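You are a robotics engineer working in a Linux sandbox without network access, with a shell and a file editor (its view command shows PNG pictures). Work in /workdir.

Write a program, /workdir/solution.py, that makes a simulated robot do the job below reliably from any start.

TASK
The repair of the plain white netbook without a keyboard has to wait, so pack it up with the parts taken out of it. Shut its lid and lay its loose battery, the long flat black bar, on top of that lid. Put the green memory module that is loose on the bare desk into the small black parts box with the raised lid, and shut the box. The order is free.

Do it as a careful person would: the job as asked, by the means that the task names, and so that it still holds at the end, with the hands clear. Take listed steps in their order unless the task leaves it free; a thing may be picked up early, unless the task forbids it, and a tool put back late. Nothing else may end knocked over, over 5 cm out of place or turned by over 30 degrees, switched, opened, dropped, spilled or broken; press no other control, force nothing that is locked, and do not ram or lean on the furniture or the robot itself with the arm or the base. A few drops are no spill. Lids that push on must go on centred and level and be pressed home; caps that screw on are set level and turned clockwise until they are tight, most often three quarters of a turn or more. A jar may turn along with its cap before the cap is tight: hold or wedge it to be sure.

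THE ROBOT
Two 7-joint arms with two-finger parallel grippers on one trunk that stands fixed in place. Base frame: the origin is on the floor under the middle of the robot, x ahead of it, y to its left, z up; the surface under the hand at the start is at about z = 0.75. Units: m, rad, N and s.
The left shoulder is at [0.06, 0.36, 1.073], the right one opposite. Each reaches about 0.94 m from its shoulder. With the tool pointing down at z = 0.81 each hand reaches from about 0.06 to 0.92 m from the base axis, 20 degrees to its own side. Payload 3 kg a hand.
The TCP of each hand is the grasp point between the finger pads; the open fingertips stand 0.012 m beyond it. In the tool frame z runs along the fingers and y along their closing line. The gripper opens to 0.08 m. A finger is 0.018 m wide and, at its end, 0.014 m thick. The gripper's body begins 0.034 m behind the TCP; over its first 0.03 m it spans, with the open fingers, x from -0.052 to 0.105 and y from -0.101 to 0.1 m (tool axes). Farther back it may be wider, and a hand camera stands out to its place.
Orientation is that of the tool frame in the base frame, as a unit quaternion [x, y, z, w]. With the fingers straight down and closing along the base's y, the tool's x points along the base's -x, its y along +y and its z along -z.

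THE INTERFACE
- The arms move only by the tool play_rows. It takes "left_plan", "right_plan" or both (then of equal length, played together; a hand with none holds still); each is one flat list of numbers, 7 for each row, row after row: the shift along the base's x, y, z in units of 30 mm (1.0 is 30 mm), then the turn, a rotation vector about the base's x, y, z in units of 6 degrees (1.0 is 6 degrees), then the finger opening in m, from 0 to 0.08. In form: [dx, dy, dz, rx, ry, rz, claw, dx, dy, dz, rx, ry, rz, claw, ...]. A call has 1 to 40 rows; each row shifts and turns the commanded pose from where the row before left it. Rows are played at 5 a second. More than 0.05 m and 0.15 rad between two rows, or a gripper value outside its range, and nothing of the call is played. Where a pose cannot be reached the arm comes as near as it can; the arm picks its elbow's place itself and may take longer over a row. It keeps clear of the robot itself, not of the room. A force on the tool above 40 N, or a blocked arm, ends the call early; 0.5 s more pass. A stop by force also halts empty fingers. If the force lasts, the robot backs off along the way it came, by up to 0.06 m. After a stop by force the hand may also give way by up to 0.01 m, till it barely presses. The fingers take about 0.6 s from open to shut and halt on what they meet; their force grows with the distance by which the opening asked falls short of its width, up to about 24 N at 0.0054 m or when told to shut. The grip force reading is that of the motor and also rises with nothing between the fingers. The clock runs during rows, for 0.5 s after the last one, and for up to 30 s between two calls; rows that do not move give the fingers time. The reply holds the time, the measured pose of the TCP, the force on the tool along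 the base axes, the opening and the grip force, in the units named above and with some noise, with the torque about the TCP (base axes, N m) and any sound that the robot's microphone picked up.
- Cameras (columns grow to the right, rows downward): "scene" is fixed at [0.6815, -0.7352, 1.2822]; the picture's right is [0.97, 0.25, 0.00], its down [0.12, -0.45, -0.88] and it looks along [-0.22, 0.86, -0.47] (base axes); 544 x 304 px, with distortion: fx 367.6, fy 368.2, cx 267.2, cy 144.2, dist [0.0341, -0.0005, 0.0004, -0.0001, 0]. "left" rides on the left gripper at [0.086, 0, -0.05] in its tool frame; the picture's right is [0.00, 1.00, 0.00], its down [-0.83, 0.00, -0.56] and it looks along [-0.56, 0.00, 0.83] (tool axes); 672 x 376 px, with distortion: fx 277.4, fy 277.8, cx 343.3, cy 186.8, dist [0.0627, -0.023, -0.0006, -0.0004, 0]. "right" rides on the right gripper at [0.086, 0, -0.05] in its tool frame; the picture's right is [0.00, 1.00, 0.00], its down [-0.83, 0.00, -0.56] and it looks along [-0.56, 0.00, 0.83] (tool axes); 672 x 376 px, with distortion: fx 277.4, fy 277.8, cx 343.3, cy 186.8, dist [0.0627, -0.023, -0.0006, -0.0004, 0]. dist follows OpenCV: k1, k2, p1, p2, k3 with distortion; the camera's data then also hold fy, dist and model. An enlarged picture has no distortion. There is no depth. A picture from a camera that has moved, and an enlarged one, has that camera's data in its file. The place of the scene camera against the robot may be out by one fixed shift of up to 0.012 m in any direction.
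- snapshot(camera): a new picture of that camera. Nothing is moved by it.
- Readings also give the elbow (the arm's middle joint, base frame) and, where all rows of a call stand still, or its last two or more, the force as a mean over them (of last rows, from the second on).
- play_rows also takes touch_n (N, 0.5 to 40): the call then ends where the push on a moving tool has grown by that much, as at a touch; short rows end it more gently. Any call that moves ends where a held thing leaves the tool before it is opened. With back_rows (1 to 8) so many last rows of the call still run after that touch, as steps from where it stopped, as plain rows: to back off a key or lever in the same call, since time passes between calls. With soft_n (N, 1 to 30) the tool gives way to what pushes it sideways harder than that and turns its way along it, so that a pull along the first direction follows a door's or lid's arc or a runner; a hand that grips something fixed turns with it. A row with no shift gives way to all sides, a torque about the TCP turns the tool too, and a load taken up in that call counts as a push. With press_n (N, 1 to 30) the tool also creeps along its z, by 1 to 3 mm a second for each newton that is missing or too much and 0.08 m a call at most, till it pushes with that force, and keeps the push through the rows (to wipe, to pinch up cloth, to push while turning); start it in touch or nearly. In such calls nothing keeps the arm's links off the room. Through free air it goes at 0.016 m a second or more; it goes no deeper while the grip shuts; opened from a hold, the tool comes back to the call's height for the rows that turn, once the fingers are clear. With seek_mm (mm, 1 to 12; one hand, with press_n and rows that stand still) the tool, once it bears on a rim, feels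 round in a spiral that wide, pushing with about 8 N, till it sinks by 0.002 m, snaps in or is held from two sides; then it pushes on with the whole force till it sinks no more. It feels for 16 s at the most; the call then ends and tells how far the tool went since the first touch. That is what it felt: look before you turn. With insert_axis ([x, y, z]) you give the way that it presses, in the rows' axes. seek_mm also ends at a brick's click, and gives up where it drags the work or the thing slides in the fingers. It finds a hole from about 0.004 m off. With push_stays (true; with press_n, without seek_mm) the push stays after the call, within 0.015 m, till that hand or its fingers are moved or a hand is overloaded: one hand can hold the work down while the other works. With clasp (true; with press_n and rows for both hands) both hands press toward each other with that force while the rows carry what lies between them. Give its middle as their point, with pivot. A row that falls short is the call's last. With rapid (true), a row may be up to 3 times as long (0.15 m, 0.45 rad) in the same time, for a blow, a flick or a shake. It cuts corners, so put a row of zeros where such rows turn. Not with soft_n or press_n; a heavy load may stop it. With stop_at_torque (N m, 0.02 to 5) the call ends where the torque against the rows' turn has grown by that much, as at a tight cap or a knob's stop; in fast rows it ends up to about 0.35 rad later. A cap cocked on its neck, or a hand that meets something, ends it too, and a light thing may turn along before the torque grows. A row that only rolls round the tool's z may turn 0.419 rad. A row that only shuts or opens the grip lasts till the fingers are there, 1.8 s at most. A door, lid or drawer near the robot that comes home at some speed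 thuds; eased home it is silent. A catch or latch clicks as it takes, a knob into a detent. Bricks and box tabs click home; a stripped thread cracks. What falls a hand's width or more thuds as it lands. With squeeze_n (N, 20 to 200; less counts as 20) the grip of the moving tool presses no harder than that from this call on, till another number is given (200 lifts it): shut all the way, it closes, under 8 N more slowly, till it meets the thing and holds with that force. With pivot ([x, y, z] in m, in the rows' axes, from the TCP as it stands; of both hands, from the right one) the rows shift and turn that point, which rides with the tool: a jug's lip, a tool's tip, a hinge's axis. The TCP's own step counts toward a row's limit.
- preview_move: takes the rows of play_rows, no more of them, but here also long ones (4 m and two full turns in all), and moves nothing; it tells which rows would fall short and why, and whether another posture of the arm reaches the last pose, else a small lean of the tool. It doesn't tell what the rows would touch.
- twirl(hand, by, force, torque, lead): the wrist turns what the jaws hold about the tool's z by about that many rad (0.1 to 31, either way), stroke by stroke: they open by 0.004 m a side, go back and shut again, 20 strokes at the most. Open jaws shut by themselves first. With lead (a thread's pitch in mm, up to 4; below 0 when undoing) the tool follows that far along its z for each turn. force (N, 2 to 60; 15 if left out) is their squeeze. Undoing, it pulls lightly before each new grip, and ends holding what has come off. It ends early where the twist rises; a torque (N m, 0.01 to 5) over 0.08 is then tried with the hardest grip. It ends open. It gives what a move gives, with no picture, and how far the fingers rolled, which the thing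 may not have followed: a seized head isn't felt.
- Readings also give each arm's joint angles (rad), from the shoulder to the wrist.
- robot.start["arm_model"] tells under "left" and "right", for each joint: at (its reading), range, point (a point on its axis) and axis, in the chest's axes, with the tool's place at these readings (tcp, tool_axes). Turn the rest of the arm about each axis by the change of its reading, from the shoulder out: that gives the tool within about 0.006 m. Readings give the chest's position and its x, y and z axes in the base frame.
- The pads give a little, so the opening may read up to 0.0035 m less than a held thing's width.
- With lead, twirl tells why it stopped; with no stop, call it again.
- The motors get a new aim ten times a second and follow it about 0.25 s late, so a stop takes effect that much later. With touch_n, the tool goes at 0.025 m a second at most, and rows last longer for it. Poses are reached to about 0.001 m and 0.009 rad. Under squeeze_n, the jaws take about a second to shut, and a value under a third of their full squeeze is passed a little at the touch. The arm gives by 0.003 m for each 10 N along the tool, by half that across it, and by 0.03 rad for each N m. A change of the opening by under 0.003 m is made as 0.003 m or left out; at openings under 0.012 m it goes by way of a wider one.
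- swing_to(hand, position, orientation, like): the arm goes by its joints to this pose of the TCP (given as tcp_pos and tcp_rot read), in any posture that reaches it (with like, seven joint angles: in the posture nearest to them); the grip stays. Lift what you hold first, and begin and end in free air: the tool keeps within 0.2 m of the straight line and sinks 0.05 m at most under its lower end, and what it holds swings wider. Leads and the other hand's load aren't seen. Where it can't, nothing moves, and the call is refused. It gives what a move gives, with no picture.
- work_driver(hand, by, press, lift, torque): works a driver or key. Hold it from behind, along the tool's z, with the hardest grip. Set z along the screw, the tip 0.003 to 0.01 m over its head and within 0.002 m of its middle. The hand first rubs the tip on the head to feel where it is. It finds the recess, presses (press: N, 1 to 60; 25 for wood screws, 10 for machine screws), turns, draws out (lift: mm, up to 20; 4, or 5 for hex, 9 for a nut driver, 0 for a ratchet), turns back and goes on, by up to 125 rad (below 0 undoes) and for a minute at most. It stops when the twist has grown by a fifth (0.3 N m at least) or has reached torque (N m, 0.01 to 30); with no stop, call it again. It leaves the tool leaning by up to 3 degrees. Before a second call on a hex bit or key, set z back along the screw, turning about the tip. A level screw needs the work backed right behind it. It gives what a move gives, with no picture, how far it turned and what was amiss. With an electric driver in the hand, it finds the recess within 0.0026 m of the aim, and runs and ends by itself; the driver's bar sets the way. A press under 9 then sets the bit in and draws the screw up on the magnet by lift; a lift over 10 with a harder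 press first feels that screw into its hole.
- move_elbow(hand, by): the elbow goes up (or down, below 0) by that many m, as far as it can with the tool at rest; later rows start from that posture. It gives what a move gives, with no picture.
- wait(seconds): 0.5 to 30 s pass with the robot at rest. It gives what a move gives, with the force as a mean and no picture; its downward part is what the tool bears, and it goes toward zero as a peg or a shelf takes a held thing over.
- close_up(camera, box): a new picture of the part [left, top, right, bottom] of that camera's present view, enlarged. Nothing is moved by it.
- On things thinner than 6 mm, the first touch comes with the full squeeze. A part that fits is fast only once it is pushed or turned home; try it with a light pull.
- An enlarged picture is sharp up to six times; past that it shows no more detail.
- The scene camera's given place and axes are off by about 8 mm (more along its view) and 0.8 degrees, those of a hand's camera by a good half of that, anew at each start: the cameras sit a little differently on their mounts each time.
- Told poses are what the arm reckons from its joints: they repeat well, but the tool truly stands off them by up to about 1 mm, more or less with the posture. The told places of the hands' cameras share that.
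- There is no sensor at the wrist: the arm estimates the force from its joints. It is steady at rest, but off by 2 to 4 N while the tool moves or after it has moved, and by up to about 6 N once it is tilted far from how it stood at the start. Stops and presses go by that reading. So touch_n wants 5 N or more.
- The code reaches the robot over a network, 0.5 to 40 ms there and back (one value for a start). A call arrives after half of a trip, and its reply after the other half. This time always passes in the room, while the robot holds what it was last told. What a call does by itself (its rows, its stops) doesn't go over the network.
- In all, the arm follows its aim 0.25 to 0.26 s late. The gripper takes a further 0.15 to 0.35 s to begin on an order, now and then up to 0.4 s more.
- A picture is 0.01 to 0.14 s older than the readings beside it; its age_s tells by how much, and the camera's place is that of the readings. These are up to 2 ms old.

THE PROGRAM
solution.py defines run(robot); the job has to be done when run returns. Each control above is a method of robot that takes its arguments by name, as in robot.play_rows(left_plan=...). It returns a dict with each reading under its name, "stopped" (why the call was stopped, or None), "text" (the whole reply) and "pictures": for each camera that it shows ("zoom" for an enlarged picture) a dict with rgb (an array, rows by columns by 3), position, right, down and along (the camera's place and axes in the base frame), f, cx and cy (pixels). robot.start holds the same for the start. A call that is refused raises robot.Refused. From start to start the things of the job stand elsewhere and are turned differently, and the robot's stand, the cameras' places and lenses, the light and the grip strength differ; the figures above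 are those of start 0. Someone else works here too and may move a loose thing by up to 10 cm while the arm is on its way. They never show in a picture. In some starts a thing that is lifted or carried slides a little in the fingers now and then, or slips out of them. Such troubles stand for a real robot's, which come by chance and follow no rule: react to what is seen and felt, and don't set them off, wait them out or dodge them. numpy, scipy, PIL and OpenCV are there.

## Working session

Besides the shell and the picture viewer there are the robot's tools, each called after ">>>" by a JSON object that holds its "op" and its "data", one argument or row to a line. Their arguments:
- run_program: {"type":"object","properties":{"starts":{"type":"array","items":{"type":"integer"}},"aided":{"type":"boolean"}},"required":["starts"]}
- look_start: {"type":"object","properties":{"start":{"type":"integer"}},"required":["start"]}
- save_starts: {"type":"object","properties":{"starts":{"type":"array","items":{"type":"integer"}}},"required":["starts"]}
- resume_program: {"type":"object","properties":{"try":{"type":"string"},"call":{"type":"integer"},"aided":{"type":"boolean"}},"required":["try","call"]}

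Start 0 reads:
t: 0.0
left_tcp_pos: [0.4944, 0.3167, 1.1538]
left_tcp_rot: [0.0, 1.0, 0.0, 0.0]
left_force: [0.0, 0.0, 0.0]
left_torque: [0.0, 0.0, 0.0]
left_opening: 0.0801
left_gripper_force: 0.1
left_joint angles: [0.038, -0.387, 0.052, 2.262, 0.021, 1.267, 0.08]
left_elbow: [0.017, 0.357, 1.3971]
right_tcp_pos: [0.6212, -0.1678, 1.1229]
right_tcp_rot: [0.0, 1.0, 0.0, 0.0]
right_force: [0.0, 0.0, 0.0]
right_torque: [0.0, 0.0, 0.0]
right_opening: 0.0801
right_gripper_force: 0.0
right_joint angles: [0.248, 0.106, 0.087, 1.801, -0.01, 1.236, 0.337]
right_elbow: [0.1699, -0.3251, 1.378]
chest position: [0.0, -0.0, 1.073]
chest axes: [[1.0, -0.0002, 0.0], [0.0002, 1.0, 0.0], [0.0, 0.0, 1.0]]
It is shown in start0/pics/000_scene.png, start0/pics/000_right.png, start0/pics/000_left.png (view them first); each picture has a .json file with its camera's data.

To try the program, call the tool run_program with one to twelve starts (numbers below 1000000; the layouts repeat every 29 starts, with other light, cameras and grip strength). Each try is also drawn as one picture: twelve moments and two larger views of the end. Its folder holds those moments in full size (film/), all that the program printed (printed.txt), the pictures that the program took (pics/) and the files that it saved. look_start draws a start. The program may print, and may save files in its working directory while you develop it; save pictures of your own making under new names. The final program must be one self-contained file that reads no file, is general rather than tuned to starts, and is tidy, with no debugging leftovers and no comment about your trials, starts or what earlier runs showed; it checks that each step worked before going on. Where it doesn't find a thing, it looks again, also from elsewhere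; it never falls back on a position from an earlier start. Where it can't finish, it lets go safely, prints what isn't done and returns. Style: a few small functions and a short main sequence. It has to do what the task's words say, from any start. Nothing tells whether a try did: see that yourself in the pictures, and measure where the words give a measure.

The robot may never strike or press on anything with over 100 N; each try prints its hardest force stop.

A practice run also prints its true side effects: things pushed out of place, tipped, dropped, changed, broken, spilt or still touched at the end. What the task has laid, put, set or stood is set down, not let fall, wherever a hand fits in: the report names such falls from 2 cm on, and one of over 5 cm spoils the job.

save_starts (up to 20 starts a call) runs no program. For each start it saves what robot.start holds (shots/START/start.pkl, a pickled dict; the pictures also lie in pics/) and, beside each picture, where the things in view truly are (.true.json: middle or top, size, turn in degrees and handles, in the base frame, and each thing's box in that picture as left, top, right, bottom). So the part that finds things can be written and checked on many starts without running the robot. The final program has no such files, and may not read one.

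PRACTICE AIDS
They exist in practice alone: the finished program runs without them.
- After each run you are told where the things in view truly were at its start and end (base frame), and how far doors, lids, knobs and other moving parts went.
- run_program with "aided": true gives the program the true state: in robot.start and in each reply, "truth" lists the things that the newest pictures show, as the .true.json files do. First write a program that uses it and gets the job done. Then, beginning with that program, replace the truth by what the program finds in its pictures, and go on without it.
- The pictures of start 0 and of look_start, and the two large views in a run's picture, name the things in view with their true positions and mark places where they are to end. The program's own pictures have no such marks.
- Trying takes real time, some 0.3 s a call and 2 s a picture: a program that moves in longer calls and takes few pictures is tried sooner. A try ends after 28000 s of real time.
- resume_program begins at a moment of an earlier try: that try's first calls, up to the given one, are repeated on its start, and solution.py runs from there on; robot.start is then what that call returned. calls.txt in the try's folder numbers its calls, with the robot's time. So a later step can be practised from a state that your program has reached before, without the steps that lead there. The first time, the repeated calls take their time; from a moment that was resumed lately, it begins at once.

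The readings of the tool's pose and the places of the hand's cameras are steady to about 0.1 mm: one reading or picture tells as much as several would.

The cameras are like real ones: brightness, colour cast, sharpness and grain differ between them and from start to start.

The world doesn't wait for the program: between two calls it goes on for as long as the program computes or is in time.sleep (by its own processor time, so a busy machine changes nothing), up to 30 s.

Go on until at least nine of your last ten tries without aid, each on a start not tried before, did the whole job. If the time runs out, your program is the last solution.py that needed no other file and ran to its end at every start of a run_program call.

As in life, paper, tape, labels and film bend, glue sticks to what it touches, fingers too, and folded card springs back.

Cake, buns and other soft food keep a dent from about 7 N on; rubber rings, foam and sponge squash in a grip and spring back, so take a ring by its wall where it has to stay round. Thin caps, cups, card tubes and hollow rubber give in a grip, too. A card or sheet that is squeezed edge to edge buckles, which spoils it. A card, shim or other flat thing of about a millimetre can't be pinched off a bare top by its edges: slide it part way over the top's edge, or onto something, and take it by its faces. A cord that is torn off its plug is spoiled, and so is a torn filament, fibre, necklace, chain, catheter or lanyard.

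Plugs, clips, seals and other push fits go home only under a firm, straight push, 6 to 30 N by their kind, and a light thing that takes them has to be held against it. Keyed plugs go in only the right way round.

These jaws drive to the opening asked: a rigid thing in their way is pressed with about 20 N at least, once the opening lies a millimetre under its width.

```bash
cd /workdir; ls -laR . | head -50; cat start0/pics/*.json; nproc; free -g; python3 -V; python3 -c "import cv2, numpy, scipy; print(cv2.__version__, numpy.__version__, scipy.__version__)"; pip list 2>/dev/null
```

```text
.:
total 16
drwxr-xr-x  4 agent agent 4096 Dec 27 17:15 .
drwxr-xr-x 22 root  root  4096 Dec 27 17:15 ..
drwxr-xr-x  2 agent agent 4096 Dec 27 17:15 pics
drwxr-xr-x  3 agent agent 4096 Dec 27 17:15 start0

./pics:
total 8
drwxr-xr-x 2 agent agent 4096 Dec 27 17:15 .
drwxr-xr-x 4 agent agent 4096 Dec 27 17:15 ..

./start0:
total 12
drwxr-xr-x 3 agent agent 4096 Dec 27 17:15 .
drwxr-xr-x 4 agent agent 4096 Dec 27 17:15 ..
drwxr-xr-x 2 agent agent 4096 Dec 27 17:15 pics

./start0/pics:
total 956
drwxr-xr-x 2 agent agent   4096 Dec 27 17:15 .
drwxr-xr-x 3 agent agent   4096 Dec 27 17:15 ..
-rw-r--r-- 1 agent agent    267 Jan  1  1970 000_left.json
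-rw-r--r-- 1 agent agent 372356 Jan  1  1970 000_left.png
-rw-r--r-- 1 agent agent    274 Jan  1  1970 000_right.json
-rw-r--r-- 1 agent agent 313516 Jan  1  1970 000_right.png
-rw-r--r-- 1 agent agent    275 Jan  1  1970 000_scene.json
-rw-r--r-- 1 agent agent 266699 Jan  1  1970 000_scene.png
{"position": [0.4084, 0.3169, 1.204], "right": [0.001, 1.0, 0.0008], "down": [0.827, -0.0013, 0.5622], "along": [0.5622, 0.0, -0.827], "f": 277.4, "cx": 343.3, "cy": 186.8, "fy": 277.8, "dist": [0.0627, -0.023, -0.0006, -0.0004, 0], "model": "radial", "age_s": 0.117}{"position": [0.5341, -0.1683, 1.1733], "right": [0.0012, 1.0, 0.001], "down": [0.8272, -0.0015, 0.5619], "along": [0.5619, 0.0002, -0.8272], "f": 277.4, "cx": 343.3, "cy": 186.8, "fy": 277.8, "dist": [0.0627, -0.023, -0.0006, -0.0004, 0], "model": "radial", "age_s": 0.127}{"position": [0.6815, -0.7352, 1.2822], "right": [0.9683, 0.2498, 0.0], "down": [0.1168, -0.4526, -0.884], "along": [-0.2208, 0.856, -0.4675], "f": 367.6, "cx": 267.2, "cy": 144.2, "fy": 368.2, "dist": [0.0341, -0.0005, 0.0004, -0.0001, 0], "model": "radial", "age_s": 0.115}2
               total        used        free      shared  buff/cache   available
Mem:               3           0           3           0           0           3
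Swap:              0           0           0
Python 3.13.15
4.12.0 2.3.5 1.16.1
```

View /workdir/start0/pics/000_scene.png

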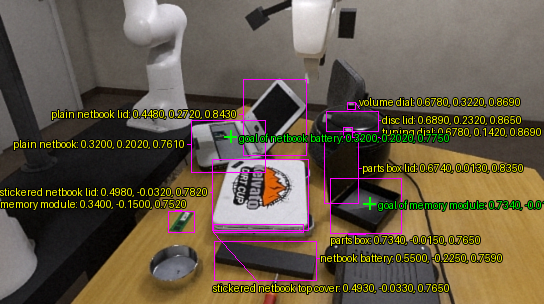

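View /workdir/start0/pics/000_right.png

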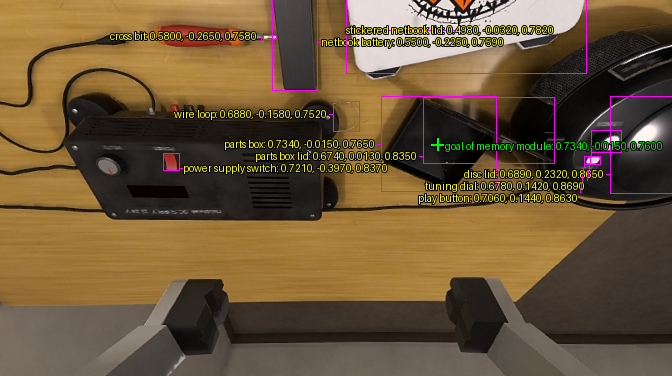

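View /workdir/start0/pics/000_left.png

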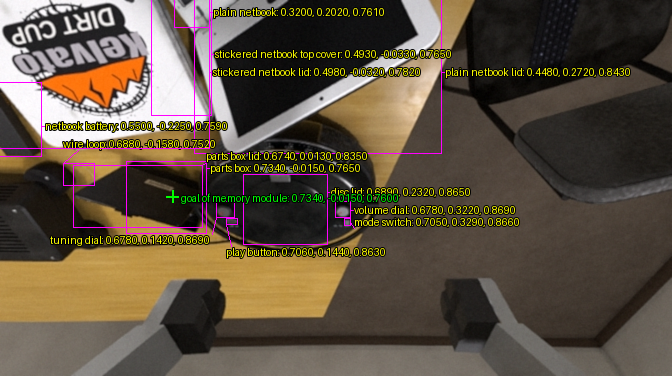

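>>> {"op": "save_starts", "data": {
  "starts": [0,1,2,3,4,5,6,7,8,9,10,11,12,13,14,15,16,17,18,19]
}}

```text
shots/0: start.pkl, pics/000_scene.true.json, pics/000_right.true.json, pics/000_left.true.json
shots/1: start.pkl, pics/000_scene.true.json, pics/000_right.true.json, pics/000_left.true.json
shots/2: start.pkl, pics/000_scene.true.json, pics/000_right.true.json, pics/000_left.true.json
shots/3: start.pkl, pics/000_scene.true.json, pics/000_right.true.json, pics/000_left.true.json
shots/4: start.pkl, pics/000_scene.true.json, pics/000_right.true.json, pics/000_left.true.json
shots/5: start.pkl, pics/000_scene.true.json, pics/000_right.true.json, pics/000_left.true.json
shots/6: start.pkl, pics/000_scene.true.json, pics/000_right.true.json, pics/000_left.true.json
shots/7: start.pkl, pics/000_scene.true.json, pics/000_right.true.json, pics/000_left.true.json
shots/8: start.pkl, pics/000_scene.true.json, pics/000_right.true.json, pics/000_left.true.json
shots/9: start.pkl, pics/000_scene.true.json, pics/000_right.true.json, pics/000_left.true.json
shots/10: start.pkl, pics/000_scene.true.json, pics/000_right.true.json, pics/000_left.true.json
shots/11: start.pkl, pics/000_scene.true.json, pics/000_right.true.json, pics/000_left.true.json
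shots/12: start.pkl, pics/000_scene.true.json, pics/000_right.true.json, pics/000_left.true.json
shots/13: start.pkl, pics/000_scene.true.json, pics/000_right.true.json, pics/000_left.true.json
shots/14: start.pkl, pics/000_scene.true.json, pics/000_right.true.json, pics/000_left.true.json
shots/15: start.pkl, pics/000_scene.true.json, pics/000_right.true.json, pics/000_left.true.json
shots/16: start.pkl, pics/000_scene.true.json, pics/000_right.true.json, pics/000_left.true.json
shots/17: start.pkl, pics/000_scene.true.json, pics/000_right.true.json, pics/000_left.true.json
shots/18: start.pkl, pics/000_scene.true.json, pics/000_right.true.json, pics/000_left.true.json
shots/19: start.pkl, pics/000_scene.true.json, pics/000_right.true.json, pics/000_left.true.json
```

>>> {"op": "save_starts", "data": {
  "starts": [20,21,22,23,24,25,26,27,28,29,30,31,32,33,34,35,36,37,38,39]
}}

```text
shots/20: start.pkl, pics/000_scene.true.json, pics/000_right.true.json, pics/000_left.true.json
shots/21: start.pkl, pics/000_scene.true.json, pics/000_right.true.json, pics/000_left.true.json
shots/22: start.pkl, pics/000_scene.true.json, pics/000_right.true.json, pics/000_left.true.json
shots/23: start.pkl, pics/000_scene.true.json, pics/000_right.true.json, pics/000_left.true.json
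shots/24: start.pkl, pics/000_scene.true.json, pics/000_right.true.json, pics/000_left.true.json
shots/25: start.pkl, pics/000_scene.true.json, pics/000_right.true.json, pics/000_left.true.json
shots/26: start.pkl, pics/000_scene.true.json, pics/000_right.true.json, pics/000_left.true.json
shots/27: start.pkl, pics/000_scene.true.json, pics/000_right.true.json, pics/000_left.true.json
shots/28: start.pkl, pics/000_scene.true.json, pics/000_right.true.json, pics/000_left.true.json
shots/29: start.pkl, pics/000_scene.true.json, pics/000_right.true.json, pics/000_left.true.json
shots/30: start.pkl, pics/000_scene.true.json, pics/000_right.true.json, pics/000_left.true.json
shots/31: start.pkl, pics/000_scene.true.json, pics/000_right.true.json, pics/000_left.true.json
shots/32: start.pkl, pics/000_scene.true.json, pics/000_right.true.json, pics/000_left.true.json
shots/33: start.pkl, pics/000_scene.true.json, pics/000_right.true.json, pics/000_left.true.json
shots/34: start.pkl, pics/000_scene.true.json, pics/000_right.true.json, pics/000_left.true.json
shots/35: start.pkl, pics/000_scene.true.json, pics/000_right.true.json, pics/000_left.true.json
shots/36: start.pkl, pics/000_scene.true.json, pics/000_right.true.json, pics/000_left.true.json
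shots/37: start.pkl, pics/000_scene.true.json, pics/000_right.true.json, pics/000_left.true.json
shots/38: start.pkl, pics/000_scene.true.json, pics/000_right.true.json, pics/000_left.true.json
shots/39: start.pkl, pics/000_scene.true.json, pics/000_right.true.json, pics/000_left.true.json
```

```bash
cd /workdir; ls shots/0 shots/0/pics; cat shots/0/pics/000_scene.true.json | python3 -m json.tool --compact; python3 -c "
import pickle
d=pickle.load(open('shots/0/start.pkl','rb'))
for k,v in d.items():
    if k=='pictures':
        for c,p in v.items(): print(c,{kk:(vv.shape if hasattr(vv,'shape') else vv) for kk,vv in p.items()})
    else: print(k,':',v)
"
```

```text
shots/0:
pics
start.pkl

shots/0/pics:
000_left.json
000_left.png
000_left.true.json
000_right.json
000_right.png
000_right.true.json
000_scene.json
000_scene.png
000_scene.true.json
{"time_s":0.0,"things":[{"name":"plain netbook lid","centre":[0.448,0.272,0.843],"handles":[[0.504,0.303,0.909]],"moves":"turns","axis":[-0.48,0.88,0.0],"pivot":[0.395,0.243,0.782],"now":134.3,"shut_open":[0.0,115.0],"box":[243,79,306,155]},{"name":"netbook battery","centre":[0.55,-0.225,0.759],"size":[0.188,0.046,0.018],"yaw":0.0,"tilt":0,"foot_top_z":[0.75,0.768],"box":[214,241,316,280]},{"name":"plain netbook","centre":[0.32,0.202,0.761],"size":[0.266,0.184,0.022],"yaw":-61.0,"tilt":0,"foot_top_z":[0.75,0.772],"box":[191,120,265,172]},{"name":"memory module","centre":[0.34,-0.15,0.752],"size":[0.068,0.03,0.003],"yaw":-90.0,"tilt":0,"foot_top_z":[0.75,0.753],"box":[168,211,194,232]},{"name":"parts box","centre":[0.734,-0.015,0.765],"size":[0.136,0.11,0.03],"yaw":65.0,"tilt":0,"foot_top_z":[0.75,0.78],"box":[330,178,401,233]},{"name":"parts box lid","centre":[0.674,0.013,0.835],"handles":[[0.665,0.017,0.892]],"moves":"turns","axis":[-0.43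,-0.9,0.0],"pivot":[0.684,0.008,0.781],"now":100.0,"shut_open":[0.0,105.0],"box":[324,137,358,203]},{"name":"volume dial","centre":[0.678,0.322,0.869],"handles":[[0.678,0.322,0.87]],"moves":"turns","axis":[0.0,0.0,-1.0],"pivot":[0.678,0.322,0.862],"now":60.0,"shut_open":[0.0,240.0],"box":[347,102,355,109]},{"name":"mode switch","centre":[0.705,0.329,0.866],"handles":[[0.705,0.329,0.868]],"moves":"slides","axis":[0.0,-1.0,0.0],"now":0.0,"shut_open":[0.0,0.018]},{"name":"disc lid","centre":[0.689,0.232,0.865],"handles":[[0.618,0.232,0.866]],"moves":"turns","axis":[0.0,1.0,0.0],"pivot":[0.756,0.232,0.864],"now":-0.0,"shut_open":[0.0,80.0],"box":[326,111,378,131]},{"name":"wire loop","centre":[0.688,-0.158,0.752],"size":[0.044,0.051,0.006],"yaw":-90.0,"tilt":0,"foot_top_z":[0.749,0.755]},{"name":"power supply switch","centre":[0.721,-0.397,0.837],"handles":[[0.727,-0.397,0.841]],"moves":"turns","axis":[0.02,1.0,0.0],"pivot":[0.721,-0.397,0.835],"now":-12.0,"shut_open":[-12.0,12.0]},{"name":"cross bit","centre":[0.58,-0.265,0.758],"size":[0.004,0.004,0.028],"yaw":-90.0,"tilt":93,"foot_top_z":[0.755,0.761]},{"name":"tuning dial","centre":[0.678,0.142,0.869],"handles":[[0.678,0.142,0.87]],"moves":"turns","axis":[0.0,0.0,-1.0],"pivot":[0.678,0.142,0.862],"now":60.0,"shut_open":[0.0,240.0],"box":[343,127,352,136]},{"name":"stickered netbook lid","centre":[0.498,-0.032,0.782],"handles":[[0.4,-0.05,0.782]],"moves":"turns","axis":[-0.18,0.98,0.0],"pivot":[0.591,-0.016,0.782],"now":-0.0,"shut_open":[0.0,115.0],"box":[212,159,308,230]},{"name":"stickered netbook top cover","centre":[0.493,-0.033,0.765],"size":[0.266,0.19,0.021],"yaw":-80.0,"tilt":0,"foot_top_z":[0.755,0.776],"box":[213,224,303,232]},{"name":"play button","centre":[0.706,0.144,0.863],"handles":[[0.706,0.144,0.865]],"moves":"slides","axis":[0.0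,0.0,-1.0],"now":-0.0,"shut_open":[0.0,0.002]}]}
stopped : None
text : t: 0.0
left_tcp_pos: [0.4944, 0.3167, 1.1538]
left_tcp_rot: [0.0, 1.0, 0.0, 0.0]
left_force: [0.0, 0.0, 0.0]
left_torque: [0.0, 0.0, 0.0]
left_opening: 0.0801
left_gripper_force: 0.1
left_joint angles: [0.038, -0.387, 0.052, 2.262, 0.021, 1.267, 0.08]
left_elbow: [0.017, 0.357, 1.3971]
right_tcp_pos: [0.6212, -0.1678, 1.1229]
right_tcp_rot: [0.0, 1.0, 0.0, 0.0]
right_force: [0.0, 0.0, 0.0]
right_torque: [0.0, 0.0, 0.0]
right_opening: 0.0801
right_gripper_force: 0.0
right_joint angles: [0.248, 0.106, 0.087, 1.801, -0.01, 1.236, 0.337]
right_elbow: [0.1699, -0.3251, 1.378]
chest position: [0.0, -0.0, 1.073]
chest axes: [[1.0, -0.0002, 0.0], [0.0002, 1.0, 0.0], [0.0, 0.0, 1.0]]
t : 0.0
left_tcp_pos : [0.4944, 0.3167, 1.1538]
left_tcp_rot : [0.0, 1.0, 0.0, 0.0]
left_force : [0.0, 0.0, 0.0]
left_torque : [0.0, 0.0, 0.0]
left_opening : 0.0801
left_gripper_force : 0.1
left_joint angles : [0.038, -0.387, 0.052, 2.262, 0.021, 1.267, 0.08]
left_elbow : [0.017, 0.357, 1.3971]
right_tcp_pos : [0.6212, -0.1678, 1.1229]
right_tcp_rot : [0.0, 1.0, 0.0, 0.0]
right_force : [0.0, 0.0, 0.0]
right_torque : [0.0, 0.0, 0.0]
right_opening : 0.0801
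right_gripper_force : 0.0
right_joint angles : [0.248, 0.106, 0.087, 1.801, -0.01, 1.236, 0.337]
right_elbow : [0.1699, -0.3251, 1.378]
chest position : [0.0, -0.0, 1.073]
chest axes : [[1.0, -0.0002, 0.0], [0.0002, 1.0, 0.0], [0.0, 0.0, 1.0]]
scene {'position': (3,), 'right': (3,), 'down': (3,), 'along': (3,), 'f': 367.6, 'cx': 267.2, 'cy': 144.2, 'fy': 368.2, 'dist': (5,), 'model': 'radial', 'age_s': 0.115, 'rgb': (304, 544, 3)}
right {'position': (3,), 'right': (3,), 'down': (3,), 'along': (3,), 'f': 277.4, 'cx': 343.3, 'cy': 186.8, 'fy': 277.8, 'dist': (5,), 'model': 'radial', 'age_s': 0.127, 'rgb': (376, 672, 3)}
left {'position': (3,), 'right': (3,), 'down': (3,), 'along': (3,), 'f': 277.4, 'cx': 343.3, 'cy': 186.8, 'fy': 277.8, 'dist': (5,), 'model': 'radial', 'age_s': 0.117, 'rgb': (376, 672, 3)}
arm_model : {'left': {'at': [0.03805, -0.38746, 0.05323, 2.26125, 0.02112, 1.26693, 0.08063], 'range': [[-2.86234, 2.86234], [-1.72788, 1.72788], [-2.86234, 2.86234], [0.10472, 3.03687], [-2.86234, 2.86234], [-0.57596, 3.12414], [-3.64774, 2.07694]], 'point': [[0.06, 0.36, 0.0], [0.06, 0.36, 0.0], [-0.0593, 0.3645, 0.2926], [0.0167, 0.3573, 0.3237], [0.4064, 0.3239, 0.2877], [0.4064, 0.3239, 0.2877], [0.4942, 0.3168, 0.1807]], 'axis': [[0.0, 0.0, -1.0], [0.038, 0.9993, 0.0], [0.3776, -0.0144, -0.9258], [0.0872, 0.996, 0.0201], [-0.9512, 0.0772, 0.2988], [0.0809, 0.9967, 0.0], [-0.0005, 0.0001, 1.0]], 'slides': [False, False, False, False, False, False, False], 'tcp': [0.4942, 0.3167, 0.0807], 'tool_axes': [[-1.0, 0.0003, -0.0005], [0.0003, 1.0, -0.0001], [0.0005, -0.0001, -1.0]]}, 'right': {'at': [0.24714, 0.10647, 0.08709, 1.80048, -0.00977, 1.23499, 0.33737], 'range': [[-2.86234, 2.86234], [-1.72788, 1.72788], [-2.86234, 2.86234], [0.10472, 3.03687], [-2.86234, 2.86234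], [-0.57596, 3.12414], [-3.64774, 2.07694]], 'point': [[0.06, -0.36, 0.0], [0.06, -0.36, 0.0], [0.0925, -0.3518, 0.3142], [0.17, -0.3248, 0.3055], [0.5381, -0.1968, 0.2569], [0.5381, -0.1968, 0.2569], [0.6212, -0.1677, 0.1499]], 'axis': [[0.0, 0.0, 1.0], [-0.2446, 0.9696, 0.0], [0.103, 0.026, 0.9943], [-0.3276, 0.9448, 0.0092], [0.8911, 0.3122, -0.3295], [-0.3306, 0.9438, 0.0], [0.0, 0.0, -1.0]], 'slides': [False, False, False, False, False, False, False], 'tcp': [0.6212, -0.1677, 0.0499], 'tool_axes': [[-1.0, 0.0004, 0.0], [0.0004, 1.0, 0.0], [0.0, 0.0, -1.0]]}}
```

```bash
cd /workdir; mkdir -p dev view; cat > dev/tab.py <<'E'
import json,pickle,numpy as np
for s in range(40):
    T={}
    for c in ('scene','left','right'):
        for t in json.load(open(f'shots/{s}/pics/000_{c}.true.json'))['things']: T.setdefault(t['name'],t)
    d=pickle.load(open(f'shots/{s}/start.pkl','rb'))
    def f(n):
        t=T.get(n)
        if not t: return n+' none'
        return f"{t['centre']} {t['size']} y{t['yaw']:.0f}"
    print(s,'NB',f('plain netbook'),'lid',T['plain netbook lid']['now'],T['plain netbook lid']['axis'],'| BAT',f('netbook battery'),'\n    MEM',f('memory module'),'| BOX',f('parts box'),T['parts box lid']['now'],T['parts box lid']['axis'])
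    print('     cam',d['pictures']['scene']['position'],d['pictures']['scene']['along'],d['left_tcp_pos'],d['right_tcp_pos'], d['chest position'])
E
python3 dev/tab.py
python3 - <<'E'
import pickle,numpy as np,cv2
for g in range(4):
    ims=[]
    for s in range(g*9,g*9+9):
        d=pickle.load(open(f'/workdir/shots/{s}/start.pkl','rb'))
        im=d['pictures']['scene']['rgb'][:,:,::-1].copy()
        cv2.putText(im,str(s),(5,25),0,0.9,(0,255,255),2)
        ims.append(im)
    cv2.imwrite(f'/workdir/view/sc{g}.png',np.vstack([np.hstack(ims[i*3:i*3+3]) for i in range(3)]))
E
```

```text
0 NB [0.32, 0.202, 0.761] [0.266, 0.184, 0.022] y-61 lid 134.3 [-0.48, 0.88, 0.0] | BAT [0.55, -0.225, 0.759] [0.188, 0.046, 0.018] y0 
    MEM [0.34, -0.15, 0.752] [0.068, 0.03, 0.003] y-90 | BOX [0.734, -0.015, 0.765] [0.136, 0.11, 0.03] y65 100.0 [-0.43, -0.9, 0.0]
     cam [ 0.6815 -0.7352  1.2822] [-0.2208  0.856  -0.4675] [0.4944, 0.3167, 1.1538] [0.6212, -0.1678, 1.1229] [0.0, -0.0, 1.073]
1 NB [0.32, 0.252, 0.761] [0.266, 0.184, 0.022] y-61 lid 134.3 [-0.48, 0.88, 0.0] | BAT [0.55, -0.175, 0.759] [0.188, 0.046, 0.018] y0 
    MEM [0.34, -0.1, 0.752] [0.068, 0.03, 0.003] y-90 | BOX [0.811, 0.061, 0.768] [0.136, 0.11, 0.03] y3 100.0 [-1.0, -0.06, -0.05]
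     cam [ 0.3256 -0.7394  1.3034] [ 0.1153  0.8805 -0.4599] [0.5129, 0.2981, 1.0842] [0.5726, -0.1526, 1.1783] [0.0, 0.0001, 1.0729]
2 NB [0.32, 0.202, 0.761] [0.266, 0.184, 0.022] y-61 lid 134.3 [-0.48, 0.88, 0.0] | BAT [0.55, -0.225, 0.759] [0.188, 0.046, 0.018] y0 
    MEM [0.34, -0.15, 0.752] [0.068, 0.03, 0.003] y-90 | BOX [0.803, -0.073, 0.768] [0.136, 0.11, 0.03] y138 104.5 [0.74, -0.67, 0.0]
     cam [ 0.7022 -0.7877  1.3318] [-0.1893  0.8582 -0.4772] [0.6113, 0.2756, 1.0965] [0.5321, -0.1539, 1.1748] [0.0, 0.0, 1.0729]
3 NB [0.32, 0.202, 0.761] [0.266, 0.184, 0.022] y-61 lid 134.3 [-0.48, 0.88, 0.0] | BAT [0.55, -0.225, 0.759] [0.188, 0.046, 0.018] y0 
    MEM [0.34, -0.15, 0.752] [0.068, 0.03, 0.003] y-90 | BOX [0.749, -0.025, 0.765] [0.136, 0.11, 0.03] y51 100.0 [-0.63, -0.78, 0.0]
     cam [ 0.3588 -0.7907  1.312 ] [ 0.0786  0.8948 -0.4394] [0.5478, 0.2173, 1.1751] [0.6528, -0.2337, 1.0761] [-0.0, 0.0001, 1.0731]
4 NB [0.32, 0.252, 0.761] [0.266, 0.184, 0.022] y-61 lid 134.3 [-0.48, 0.88, 0.0] | BAT [0.55, -0.175, 0.759] [0.188, 0.046, 0.018] y0 
    MEM [0.34, -0.1, 0.752] [0.068, 0.03, 0.003] y-90 | BOX [0.784, 0.034, 0.766] [0.136, 0.11, 0.03] y39 104.8 [-0.78, -0.63, 0.0]
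     cam [ 0.4168 -0.7471  1.3131] [ 0.0603  0.8946 -0.4428] [0.4475, 0.3133, 1.099] [0.5413, -0.148, 1.0999] [-0.0001, -0.0001, 1.073]
5 NB [0.32, 0.202, 0.761] [0.266, 0.184, 0.022] y-61 lid 134.3 [-0.48, 0.88, 0.0] | BAT [0.55, -0.225, 0.759] [0.188, 0.046, 0.018] y0 
    MEM [0.34, -0.15, 0.752] [0.068, 0.03, 0.003] y-90 | BOX [0.738, -0.014, 0.765] [0.136, 0.11, 0.03] y-67 100.0 [-0.39, 0.92, 0.0]
     cam [ 0.6024 -0.8082  1.1229] [-0.1646  0.9494 -0.2675] [0.5767, 0.316, 1.1283] [0.6515, -0.1818, 1.1652] [0.0, -0.0001, 1.0731]
6 NB [0.32, 0.202, 0.761] [0.266, 0.184, 0.022] y-61 lid 134.3 [-0.48, 0.88, 0.0] | BAT [0.55, -0.225, 0.759] [0.188, 0.046, 0.018] y0 
    MEM [0.34, -0.15, 0.752] [0.068, 0.03, 0.003] y-90 | BOX [0.783, -0.054, 0.765] [0.136, 0.11, 0.03] y92 100.0 [0.03, -1.0, 0.0]
     cam [ 0.5519 -0.8432  1.0979] [-0.0738  0.9724 -0.2215] [0.6245, 0.2539, 1.145] [0.5496, -0.2467, 1.0847] [-0.0, -0.0001, 1.0731]
7 NB [0.37, 0.252, 0.761] [0.266, 0.184, 0.022] y-61 lid 134.3 [-0.48, 0.88, 0.0] | BAT [0.6, -0.175, 0.759] [0.188, 0.046, 0.018] y0 
    MEM [0.39, -0.1, 0.752] [0.068, 0.03, 0.003] y-90 | BOX [0.831, 0.012, 0.765] [0.136, 0.11, 0.03] y173 100.0 [0.99, -0.13, 0.0]
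     cam [ 0.6637 -0.7615  1.1924] [-0.1451  0.9261 -0.3483] [0.5185, 0.3509, 1.125] [0.6131, -0.1941, 1.1243] [0.0001, 0.0, 1.0729]
8 NB [0.37, 0.202, 0.761] [0.266, 0.184, 0.022] y-61 lid 134.3 [-0.48, 0.88, 0.0] | BAT [0.6, -0.225, 0.759] [0.188, 0.046, 0.018] y0 
    MEM [0.39, -0.15, 0.752] [0.068, 0.03, 0.003] y-90 | BOX [0.848, -0.02, 0.767] [0.136, 0.11, 0.03] y45 99.0 [-0.71, -0.7, 0.0]
     cam [ 0.2067 -0.813   1.1757] [ 0.32    0.9053 -0.2795] [0.4518, 0.2501, 1.1796] [0.5459, -0.2467, 1.1126] [0.0001, 0.0001, 1.0729]
9 NB [0.42, 0.202, 0.761] [0.266, 0.184, 0.022] y-61 lid 134.3 [-0.48, 0.88, 0.0] | BAT [0.65, -0.225, 0.759] [0.188, 0.046, 0.018] y0 
    MEM [0.44, -0.15, 0.752] [0.068, 0.03, 0.003] y-90 | BOX [0.828, -0.008, 0.765] [0.136, 0.11, 0.03] y-9 100.0 [-0.99, 0.16, 0.0]
     cam [ 0.5741 -0.8166  1.1286] [-0.04    0.9628 -0.2674] [0.5386, 0.3171, 1.1042] [0.5902, -0.1751, 1.1748] [0.0, -0.0002, 1.0731]
10 NB [0.32, 0.202, 0.761] [0.266, 0.184, 0.022] y-61 lid 134.3 [-0.48, 0.88, 0.0] | BAT [0.55, -0.225, 0.759] [0.188, 0.046, 0.018] y0 
    MEM [0.34, -0.15, 0.752] [0.068, 0.03, 0.003] y-90 | BOX [0.817, -0.021, 0.767] [0.136, 0.11, 0.03] y-127 100.0 [0.6, 0.8, 0.02]
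     cam [ 0.7677 -0.7489  1.3347] [-0.2591  0.8405 -0.4758] [0.6006, 0.3311, 1.1204] [0.563, -0.2112, 1.1715] [-0.0002, -0.0, 1.073]
11 NB [0.32, 0.202, 0.761] [0.266, 0.184, 0.022] y-61 lid 134.3 [-0.48, 0.88, 0.0] | BAT [0.55, -0.225, 0.759] [0.188, 0.046, 0.018] y0 
    MEM [0.34, -0.15, 0.752] [0.068, 0.03, 0.003] y-90 | BOX [0.783, 0.002, 0.765] [0.136, 0.11, 0.03] y4 100.0 [-1.0, -0.08, 0.0]
     cam [ 0.3748 -0.8029  1.2463] [ 0.065   0.9227 -0.3799] [0.5497, 0.3581, 1.1622] [0.6165, -0.1644, 1.0781] [-0.0001, -0.0001, 1.0731]
12 NB [0.32, 0.202, 0.761] [0.266, 0.184, 0.022] y-61 lid 134.3 [-0.48, 0.88, 0.0] | BAT [0.55, -0.225, 0.759] [0.188, 0.046, 0.018] y0 
    MEM [0.34, -0.15, 0.752] [0.068, 0.03, 0.003] y-90 | BOX [0.777, -0.043, 0.765] [0.136, 0.11, 0.03] y-84 100.0 [-0.1, 1.0, 0.0]
     cam [ 0.5564 -0.7741  1.3059] [-0.0934  0.8861 -0.4539] [0.568, 0.2923, 1.0794] [0.6382, -0.2289, 1.098] [-0.0, 0.0002, 1.0728]
13 NB [0.32, 0.202, 0.761] [0.266, 0.184, 0.022] y-61 lid 134.3 [-0.48, 0.88, 0.0] | BAT [0.55, -0.225, 0.759] [0.188, 0.046, 0.018] y0 
    MEM [0.34, -0.15, 0.752] [0.068, 0.03, 0.003] y-90 | BOX [0.81, -0.024, 0.768] [0.136, 0.11, 0.03] y60 100.8 [-0.51, -0.86, 0.0]
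     cam [ 0.1986 -0.8339  1.1949] [ 0.3397  0.8854 -0.3172] [0.5811, 0.2268, 1.0892] [0.6315, -0.2992, 1.1574] [-0.0, 0.0003, 1.0731]
14 NB [0.32, 0.202, 0.761] [0.266, 0.184, 0.022] y-61 lid 134.3 [-0.48, 0.88, 0.0] | BAT [0.55, -0.225, 0.759] [0.188, 0.046, 0.018] y0 
    MEM [0.34, -0.15, 0.752] [0.068, 0.03, 0.003] y-90 | BOX [0.799, -0.022, 0.765] [0.136, 0.11, 0.03] y97 92.9 [0.12, -0.99, 0.0]
     cam [ 0.5145 -0.8256  1.195 ] [-0.0242  0.9424 -0.3336] [0.5165, 0.2397, 1.0907] [0.6635, -0.1936, 1.1709] [-0.0001, -0.0, 1.073]
15 NB [0.32, 0.202, 0.761] [0.266, 0.184, 0.022] y-61 lid 134.3 [-0.48, 0.88, 0.0] | BAT [0.55, -0.225, 0.759] [0.188, 0.046, 0.018] y0 
    MEM [0.34, -0.15, 0.752] [0.068, 0.03, 0.003] y-90 | BOX [0.763, -0.036, 0.765] [0.136, 0.11, 0.03] y94 100.0 [0.07, -1.0, 0.0]
     cam [ 0.1286 -0.7963  1.1169] [ 0.3797  0.898  -0.2222] [0.4692, 0.2907, 1.1712] [0.4946, -0.1826, 1.1601] [0.0001, -0.0001, 1.0729]
16 NB [0.32, 0.202, 0.761] [0.266, 0.184, 0.022] y-61 lid 134.3 [-0.48, 0.88, 0.0] | BAT [0.55, -0.225, 0.759] [0.188, 0.046, 0.018] y0 
    MEM [0.34, -0.15, 0.752] [0.068, 0.03, 0.003] y-90 | BOX [0.782, 0.006, 0.765] [0.136, 0.11, 0.03] y-2 105.0 [-1.0, 0.04, 0.0]
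     cam [ 0.397  -0.8415  1.109 ] [ 0.0508  0.9707 -0.2347] [0.4492, 0.2881, 1.0917] [0.5094, -0.1423, 1.183] [-0.0, 0.0001, 1.073]
17 NB [0.32, 0.252, 0.761] [0.266, 0.184, 0.022] y-61 lid 134.3 [-0.48, 0.88, 0.0] | BAT [0.55, -0.175, 0.759] [0.188, 0.046, 0.018] y0 
    MEM [0.34, -0.1, 0.752] [0.068, 0.03, 0.003] y-90 | BOX [0.784, 0.017, 0.765] [0.136, 0.11, 0.03] y98 89.0 [0.14, -0.99, 0.0]
     cam [ 0.4389 -0.7341  1.3168] [ 0.0257  0.8915 -0.4524] [0.4475, 0.343, 1.0808] [0.5813, -0.138, 1.1346] [-0.0001, 0.0002, 1.073]
18 NB [0.32, 0.202, 0.761] [0.266, 0.184, 0.022] y-61 lid 134.3 [-0.48, 0.88, 0.0] | BAT [0.55, -0.225, 0.759] [0.188, 0.046, 0.018] y0 
    MEM [0.34, -0.15, 0.752] [0.068, 0.03, 0.003] y-90 | BOX [0.84, -0.063, 0.767] [0.136, 0.11, 0.03] y165 104.4 [0.97, -0.26, 0.03]
     cam [ 0.1089 -0.8057  1.191 ] [ 0.4276  0.8533 -0.2985] [0.5124, 0.2231, 1.1188] [0.4993, -0.1475, 1.145] [0.0002, 0.0, 1.0732]
19 NB [0.32, 0.202, 0.761] [0.266, 0.184, 0.022] y-61 lid 134.3 [-0.48, 0.88, 0.0] | BAT [0.55, -0.225, 0.759] [0.188, 0.046, 0.018] y0 
    MEM [0.34, -0.15, 0.752] [0.068, 0.03, 0.003] y-90 | BOX [0.825, -0.045, 0.768] [0.136, 0.11, 0.03] y21 105.0 [-0.93, -0.36, -0.05]
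     cam [ 0.3717 -0.8199  1.3122] [ 0.1015  0.8988 -0.4265] [0.6297, 0.2514, 1.164] [0.5519, -0.1523, 1.1342] [-0.0, -0.0001, 1.073]
20 NB [0.37, 0.252, 0.761] [0.266, 0.184, 0.022] y-61 lid 134.3 [-0.48, 0.88, 0.0] | BAT [0.6, -0.175, 0.759] [0.188, 0.046, 0.018] y0 
    MEM [0.39, -0.1, 0.752] [0.068, 0.03, 0.003] y-90 | BOX [0.795, 0.04, 0.765] [0.136, 0.11, 0.03] y-170 100.0 [0.98, 0.18, 0.0]
     cam [ 0.4078 -0.7728  1.1536] [ 0.0728  0.9482 -0.3092] [0.4818, 0.2604, 1.1781] [0.5094, -0.0878, 1.1265] [0.0, -0.0, 1.0731]
21 NB [0.42, 0.202, 0.761] [0.266, 0.184, 0.022] y-61 lid 134.3 [-0.48, 0.88, 0.0] | BAT [0.65, -0.225, 0.759] [0.188, 0.046, 0.018] y0 
    MEM [0.44, -0.15, 0.752] [0.068, 0.03, 0.003] y-90 | BOX [0.845, -0.001, 0.765] [0.136, 0.11, 0.03] y-11 100.0 [-0.98, 0.18, 0.0]
     cam [ 0.1547 -0.6868  1.3105] [ 0.3391  0.8173 -0.4658] [0.5575, 0.2618, 1.0979] [0.5617, -0.2219, 1.1433] [-0.0, 0.0001, 1.0731]
22 NB [0.42, 0.202, 0.761] [0.266, 0.184, 0.022] y-61 lid 134.3 [-0.48, 0.88, 0.0] | BAT [0.65, -0.225, 0.759] [0.188, 0.046, 0.018] y0 
    MEM [0.44, -0.15, 0.752] [0.068, 0.03, 0.003] y-90 | BOX [0.835, -0.056, 0.765] [0.136, 0.11, 0.03] y-10 100.0 [-0.99, 0.17, 0.0]
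     cam [ 0.2051 -0.7941  1.0974] [ 0.3025  0.9308 -0.2052] [0.6104, 0.2263, 1.1716] [0.5052, -0.2084, 1.1391] [-0.0001, -0.0001, 1.0731]
23 NB [0.32, 0.202, 0.761] [0.266, 0.184, 0.022] y-61 lid 134.3 [-0.48, 0.88, 0.0] | BAT [0.55, -0.225, 0.759] [0.188, 0.046, 0.018] y0 
    MEM [0.34, -0.15, 0.752] [0.068, 0.03, 0.003] y-90 | BOX [0.731, -0.017, 0.765] [0.136, 0.11, 0.03] y101 100.0 [0.2, -0.98, 0.0]
     cam [ 0.2183 -0.8007  1.1339] [ 0.2322  0.9371 -0.2604] [0.5738, 0.3176, 1.1432] [0.4854, -0.1981, 1.1111] [0.0001, 0.0001, 1.0729]
24 NB [0.32, 0.202, 0.761] [0.266, 0.184, 0.022] y-61 lid 134.3 [-0.48, 0.88, 0.0] | BAT [0.55, -0.225, 0.759] [0.188, 0.046, 0.018] y0 
    MEM [0.34, -0.15, 0.752] [0.068, 0.03, 0.003] y-90 | BOX [0.805, -0.005, 0.766] [0.136, 0.11, 0.03] y4 101.9 [-1.0, -0.06, -0.02]
     cam [ 0.226  -0.8279  1.1111] [ 0.2578  0.9435 -0.2082] [0.479, 0.2626, 1.0963] [0.5564, -0.1726, 1.1743] [-0.0, -0.0001, 1.073]
25 NB [0.32, 0.202, 0.761] [0.266, 0.184, 0.022] y-61 lid 134.3 [-0.48, 0.88, 0.0] | BAT [0.55, -0.225, 0.759] [0.188, 0.046, 0.018] y0 
    MEM [0.34, -0.15, 0.752] [0.068, 0.03, 0.003] y-90 | BOX [0.748, -0.056, 0.765] [0.136, 0.11, 0.03] y-175 100.0 [1.0, 0.09, 0.0]
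     cam [ 0.1597 -0.8003  1.1423] [ 0.3508  0.8997 -0.2598] [0.526, 0.2128, 1.0993] [0.6525, -0.1801, 1.1246] [-0.0, 0.0, 1.073]
26 NB [0.32, 0.202, 0.761] [0.266, 0.184, 0.022] y-61 lid 134.3 [-0.48, 0.88, 0.0] | BAT [0.55, -0.225, 0.759] [0.188, 0.046, 0.018] y0 
    MEM [0.34, -0.15, 0.752] [0.068, 0.03, 0.003] y-90 | BOX [0.837, -0.055, 0.767] [0.136, 0.11, 0.03] y-132 104.0 [0.67, 0.74, 0.02]
     cam [ 0.2453 -0.8144  1.3083] [ 0.2568  0.8736 -0.4133] [0.579, 0.2279, 1.0805] [0.5375, -0.1442, 1.1605] [-0.0, -0.0001, 1.0731]
27 NB [0.32, 0.202, 0.761] [0.266, 0.184, 0.022] y-61 lid 134.3 [-0.48, 0.88, 0.0] | BAT [0.55, -0.225, 0.759] [0.188, 0.046, 0.018] y0 
    MEM [0.34, -0.15, 0.752] [0.068, 0.03, 0.003] y-90 | BOX [0.81, -0.062, 0.767] [0.136, 0.11, 0.03] y157 99.9 [0.92, -0.39, 0.02]
     cam [ 0.1753 -0.7707  1.3373] [ 0.3027  0.837  -0.4558] [0.4882, 0.2927, 1.1312] [0.4956, -0.2171, 1.124] [0.0001, -0.0001, 1.0729]
28 NB [0.32, 0.202, 0.761] [0.266, 0.184, 0.022] y-61 lid 134.3 [-0.48, 0.88, 0.0] | BAT [0.55, -0.225, 0.759] [0.188, 0.046, 0.018] y0 
    MEM [0.34, -0.15, 0.752] [0.068, 0.03, 0.003] y-90 | BOX [0.769, -0.024, 0.765] [0.136, 0.11, 0.03] y42 100.0 [-0.74, -0.67, 0.0]
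     cam [ 0.2741 -0.8454  1.0985] [ 0.1627  0.9673 -0.1945] [0.5886, 0.234, 1.0918] [0.5022, -0.2032, 1.1661] [0.0, 0.0001, 1.0729]
29 NB [0.32, 0.202, 0.761] [0.266, 0.184, 0.022] y-61 lid 134.3 [-0.48, 0.88, 0.0] | BAT [0.55, -0.225, 0.759] [0.188, 0.046, 0.018] y0 
    MEM [0.34, -0.15, 0.752] [0.068, 0.03, 0.003] y-90 | BOX [0.734, -0.015, 0.765] [0.136, 0.11, 0.03] y65 100.0 [-0.43, -0.9, 0.0]
     cam [ 0.5974 -0.7587  1.2855] [-0.1428  0.8839 -0.4453] [0.4856, 0.2663, 1.1578] [0.5086, -0.1475, 1.1319] [-0.0001, -0.0, 1.0728]
30 NB [0.32, 0.252, 0.761] [0.266, 0.184, 0.022] y-61 lid 134.3 [-0.48, 0.88, 0.0] | BAT [0.55, -0.175, 0.759] [0.188, 0.046, 0.018] y0 
    MEM [0.34, -0.1, 0.752] [0.068, 0.03, 0.003] y-90 | BOX [0.811, 0.061, 0.768] [0.136, 0.11, 0.03] y3 100.0 [-1.0, -0.06, -0.05]
     cam [ 0.3559 -0.7919  1.1049] [ 0.0986  0.9697 -0.2233] [0.4829, 0.3593, 1.1344] [0.6435, -0.1058, 1.1535] [0.0, -0.0001, 1.073]
31 NB [0.32, 0.202, 0.761] [0.266, 0.184, 0.022] y-61 lid 134.3 [-0.48, 0.88, 0.0] | BAT [0.55, -0.225, 0.759] [0.188, 0.046, 0.018] y0 
    MEM [0.34, -0.15, 0.752] [0.068, 0.03, 0.003] y-90 | BOX [0.803, -0.074, 0.768] [0.136, 0.11, 0.03] y138 104.5 [0.74, -0.67, 0.0]
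     cam [ 0.4227 -0.8448  1.2912] [ 0.0605  0.9146 -0.3998] [0.5549, 0.209, 1.1181] [0.6121, -0.2075, 1.1796] [-0.0001, -0.0001, 1.0729]
32 NB [0.32, 0.202, 0.761] [0.266, 0.184, 0.022] y-61 lid 134.3 [-0.48, 0.88, 0.0] | BAT [0.55, -0.225, 0.759] [0.188, 0.046, 0.018] y0 
    MEM [0.34, -0.15, 0.752] [0.068, 0.03, 0.003] y-90 | BOX [0.749, -0.025, 0.765] [0.136, 0.11, 0.03] y51 100.0 [-0.63, -0.78, 0.0]
     cam [ 0.2638 -0.7764  1.3192] [ 0.2038  0.8757 -0.4377] [0.5142, 0.2585, 1.1753] [0.645, -0.2453, 1.085] [0.0001, -0.0001, 1.0729]
33 NB [0.32, 0.252, 0.761] [0.266, 0.184, 0.022] y-61 lid 134.3 [-0.48, 0.88, 0.0] | BAT [0.55, -0.175, 0.759] [0.188, 0.046, 0.018] y0 
    MEM [0.34, -0.1, 0.752] [0.068, 0.03, 0.003] y-90 | BOX [0.784, 0.034, 0.766] [0.136, 0.11, 0.03] y39 104.8 [-0.78, -0.63, 0.0]
     cam [ 0.2375 -0.7617  1.2109] [ 0.2557  0.9016 -0.3488] [0.454, 0.3062, 1.0805] [0.5499, -0.1185, 1.0971] [-0.0002, 0.0001, 1.0732]
34 NB [0.32, 0.202, 0.761] [0.266, 0.184, 0.022] y-61 lid 134.3 [-0.48, 0.88, 0.0] | BAT [0.55, -0.225, 0.759] [0.188, 0.046, 0.018] y0 
    MEM [0.34, -0.15, 0.752] [0.068, 0.03, 0.003] y-90 | BOX [0.738, -0.014, 0.765] [0.136, 0.11, 0.03] y-67 100.0 [-0.39, 0.92, 0.0]
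     cam [ 0.3324 -0.8225  1.1423] [ 0.0781  0.9526 -0.2941] [0.4888, 0.3103, 1.0864] [0.5748, -0.2349, 1.1115] [-0.0, 0.0002, 1.0731]
35 NB [0.32, 0.202, 0.761] [0.266, 0.184, 0.022] y-61 lid 134.3 [-0.48, 0.88, 0.0] | BAT [0.55, -0.225, 0.759] [0.188, 0.046, 0.018] y0 
    MEM [0.34, -0.15, 0.752] [0.068, 0.03, 0.003] y-90 | BOX [0.783, -0.054, 0.765] [0.136, 0.11, 0.03] y92 100.0 [0.03, -1.0, 0.0]
     cam [ 0.5973 -0.8177  1.1813] [-0.1104  0.936  -0.3344] [0.4575, 0.2501, 1.139] [0.5282, -0.2112, 1.0799] [-0.0002, -0.0001, 1.0729]
36 NB [0.37, 0.252, 0.761] [0.266, 0.184, 0.022] y-61 lid 134.3 [-0.48, 0.88, 0.0] | BAT [0.6, -0.175, 0.759] [0.188, 0.046, 0.018] y0 
    MEM [0.39, -0.1, 0.752] [0.068, 0.03, 0.003] y-90 | BOX [0.831, 0.012, 0.765] [0.136, 0.11, 0.03] y173 100.0 [0.99, -0.13, 0.0]
     cam [ 0.4252 -0.7357  1.3214] [ 0.068   0.8892 -0.4524] [0.4247, 0.2889, 1.088] [0.5701, -0.1556, 1.1102] [0.0, -0.0001, 1.073]
37 NB [0.37, 0.202, 0.761] [0.266, 0.184, 0.022] y-61 lid 134.3 [-0.48, 0.88, 0.0] | BAT [0.6, -0.225, 0.759] [0.188, 0.046, 0.018] y0 
    MEM [0.39, -0.15, 0.752] [0.068, 0.03, 0.003] y-90 | BOX [0.848, -0.02, 0.767] [0.136, 0.11, 0.03] y45 99.0 [-0.71, -0.7, 0.0]
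     cam [ 0.1195 -0.7862  1.1298] [ 0.444   0.8662 -0.2295] [0.6316, 0.2737, 1.1421] [0.544, -0.2313, 1.1662] [-0.0001, 0.0, 1.0729]
38 NB [0.42, 0.202, 0.761] [0.266, 0.184, 0.022] y-61 lid 134.3 [-0.48, 0.88, 0.0] | BAT [0.65, -0.225, 0.759] [0.188, 0.046, 0.018] y0 
    MEM [0.44, -0.15, 0.752] [0.068, 0.03, 0.003] y-90 | BOX [0.828, -0.008, 0.765] [0.136, 0.11, 0.03] y-9 100.0 [-0.99, 0.16, 0.0]
     cam [ 0.4176 -0.8121  1.1584] [ 0.1031  0.9441 -0.313 ] [0.4974, 0.2546, 1.1808] [0.5162, -0.161, 1.1348] [-0.0001, 0.0, 1.0731]
39 NB [0.32, 0.202, 0.761] [0.266, 0.184, 0.022] y-61 lid 134.3 [-0.48, 0.88, 0.0] | BAT [0.55, -0.225, 0.759] [0.188, 0.046, 0.018] y0 
    MEM [0.34, -0.15, 0.752] [0.068, 0.03, 0.003] y-90 | BOX [0.817, -0.021, 0.767] [0.136, 0.11, 0.03] y-127 100.0 [0.6, 0.8, 0.02]
     cam [ 0.1192 -0.7403  1.3371] [ 0.4037  0.7981 -0.4472] [0.5232, 0.2815, 1.0816] [0.6403, -0.1632, 1.1294] [0.0, -0.0001, 1.0729]
```

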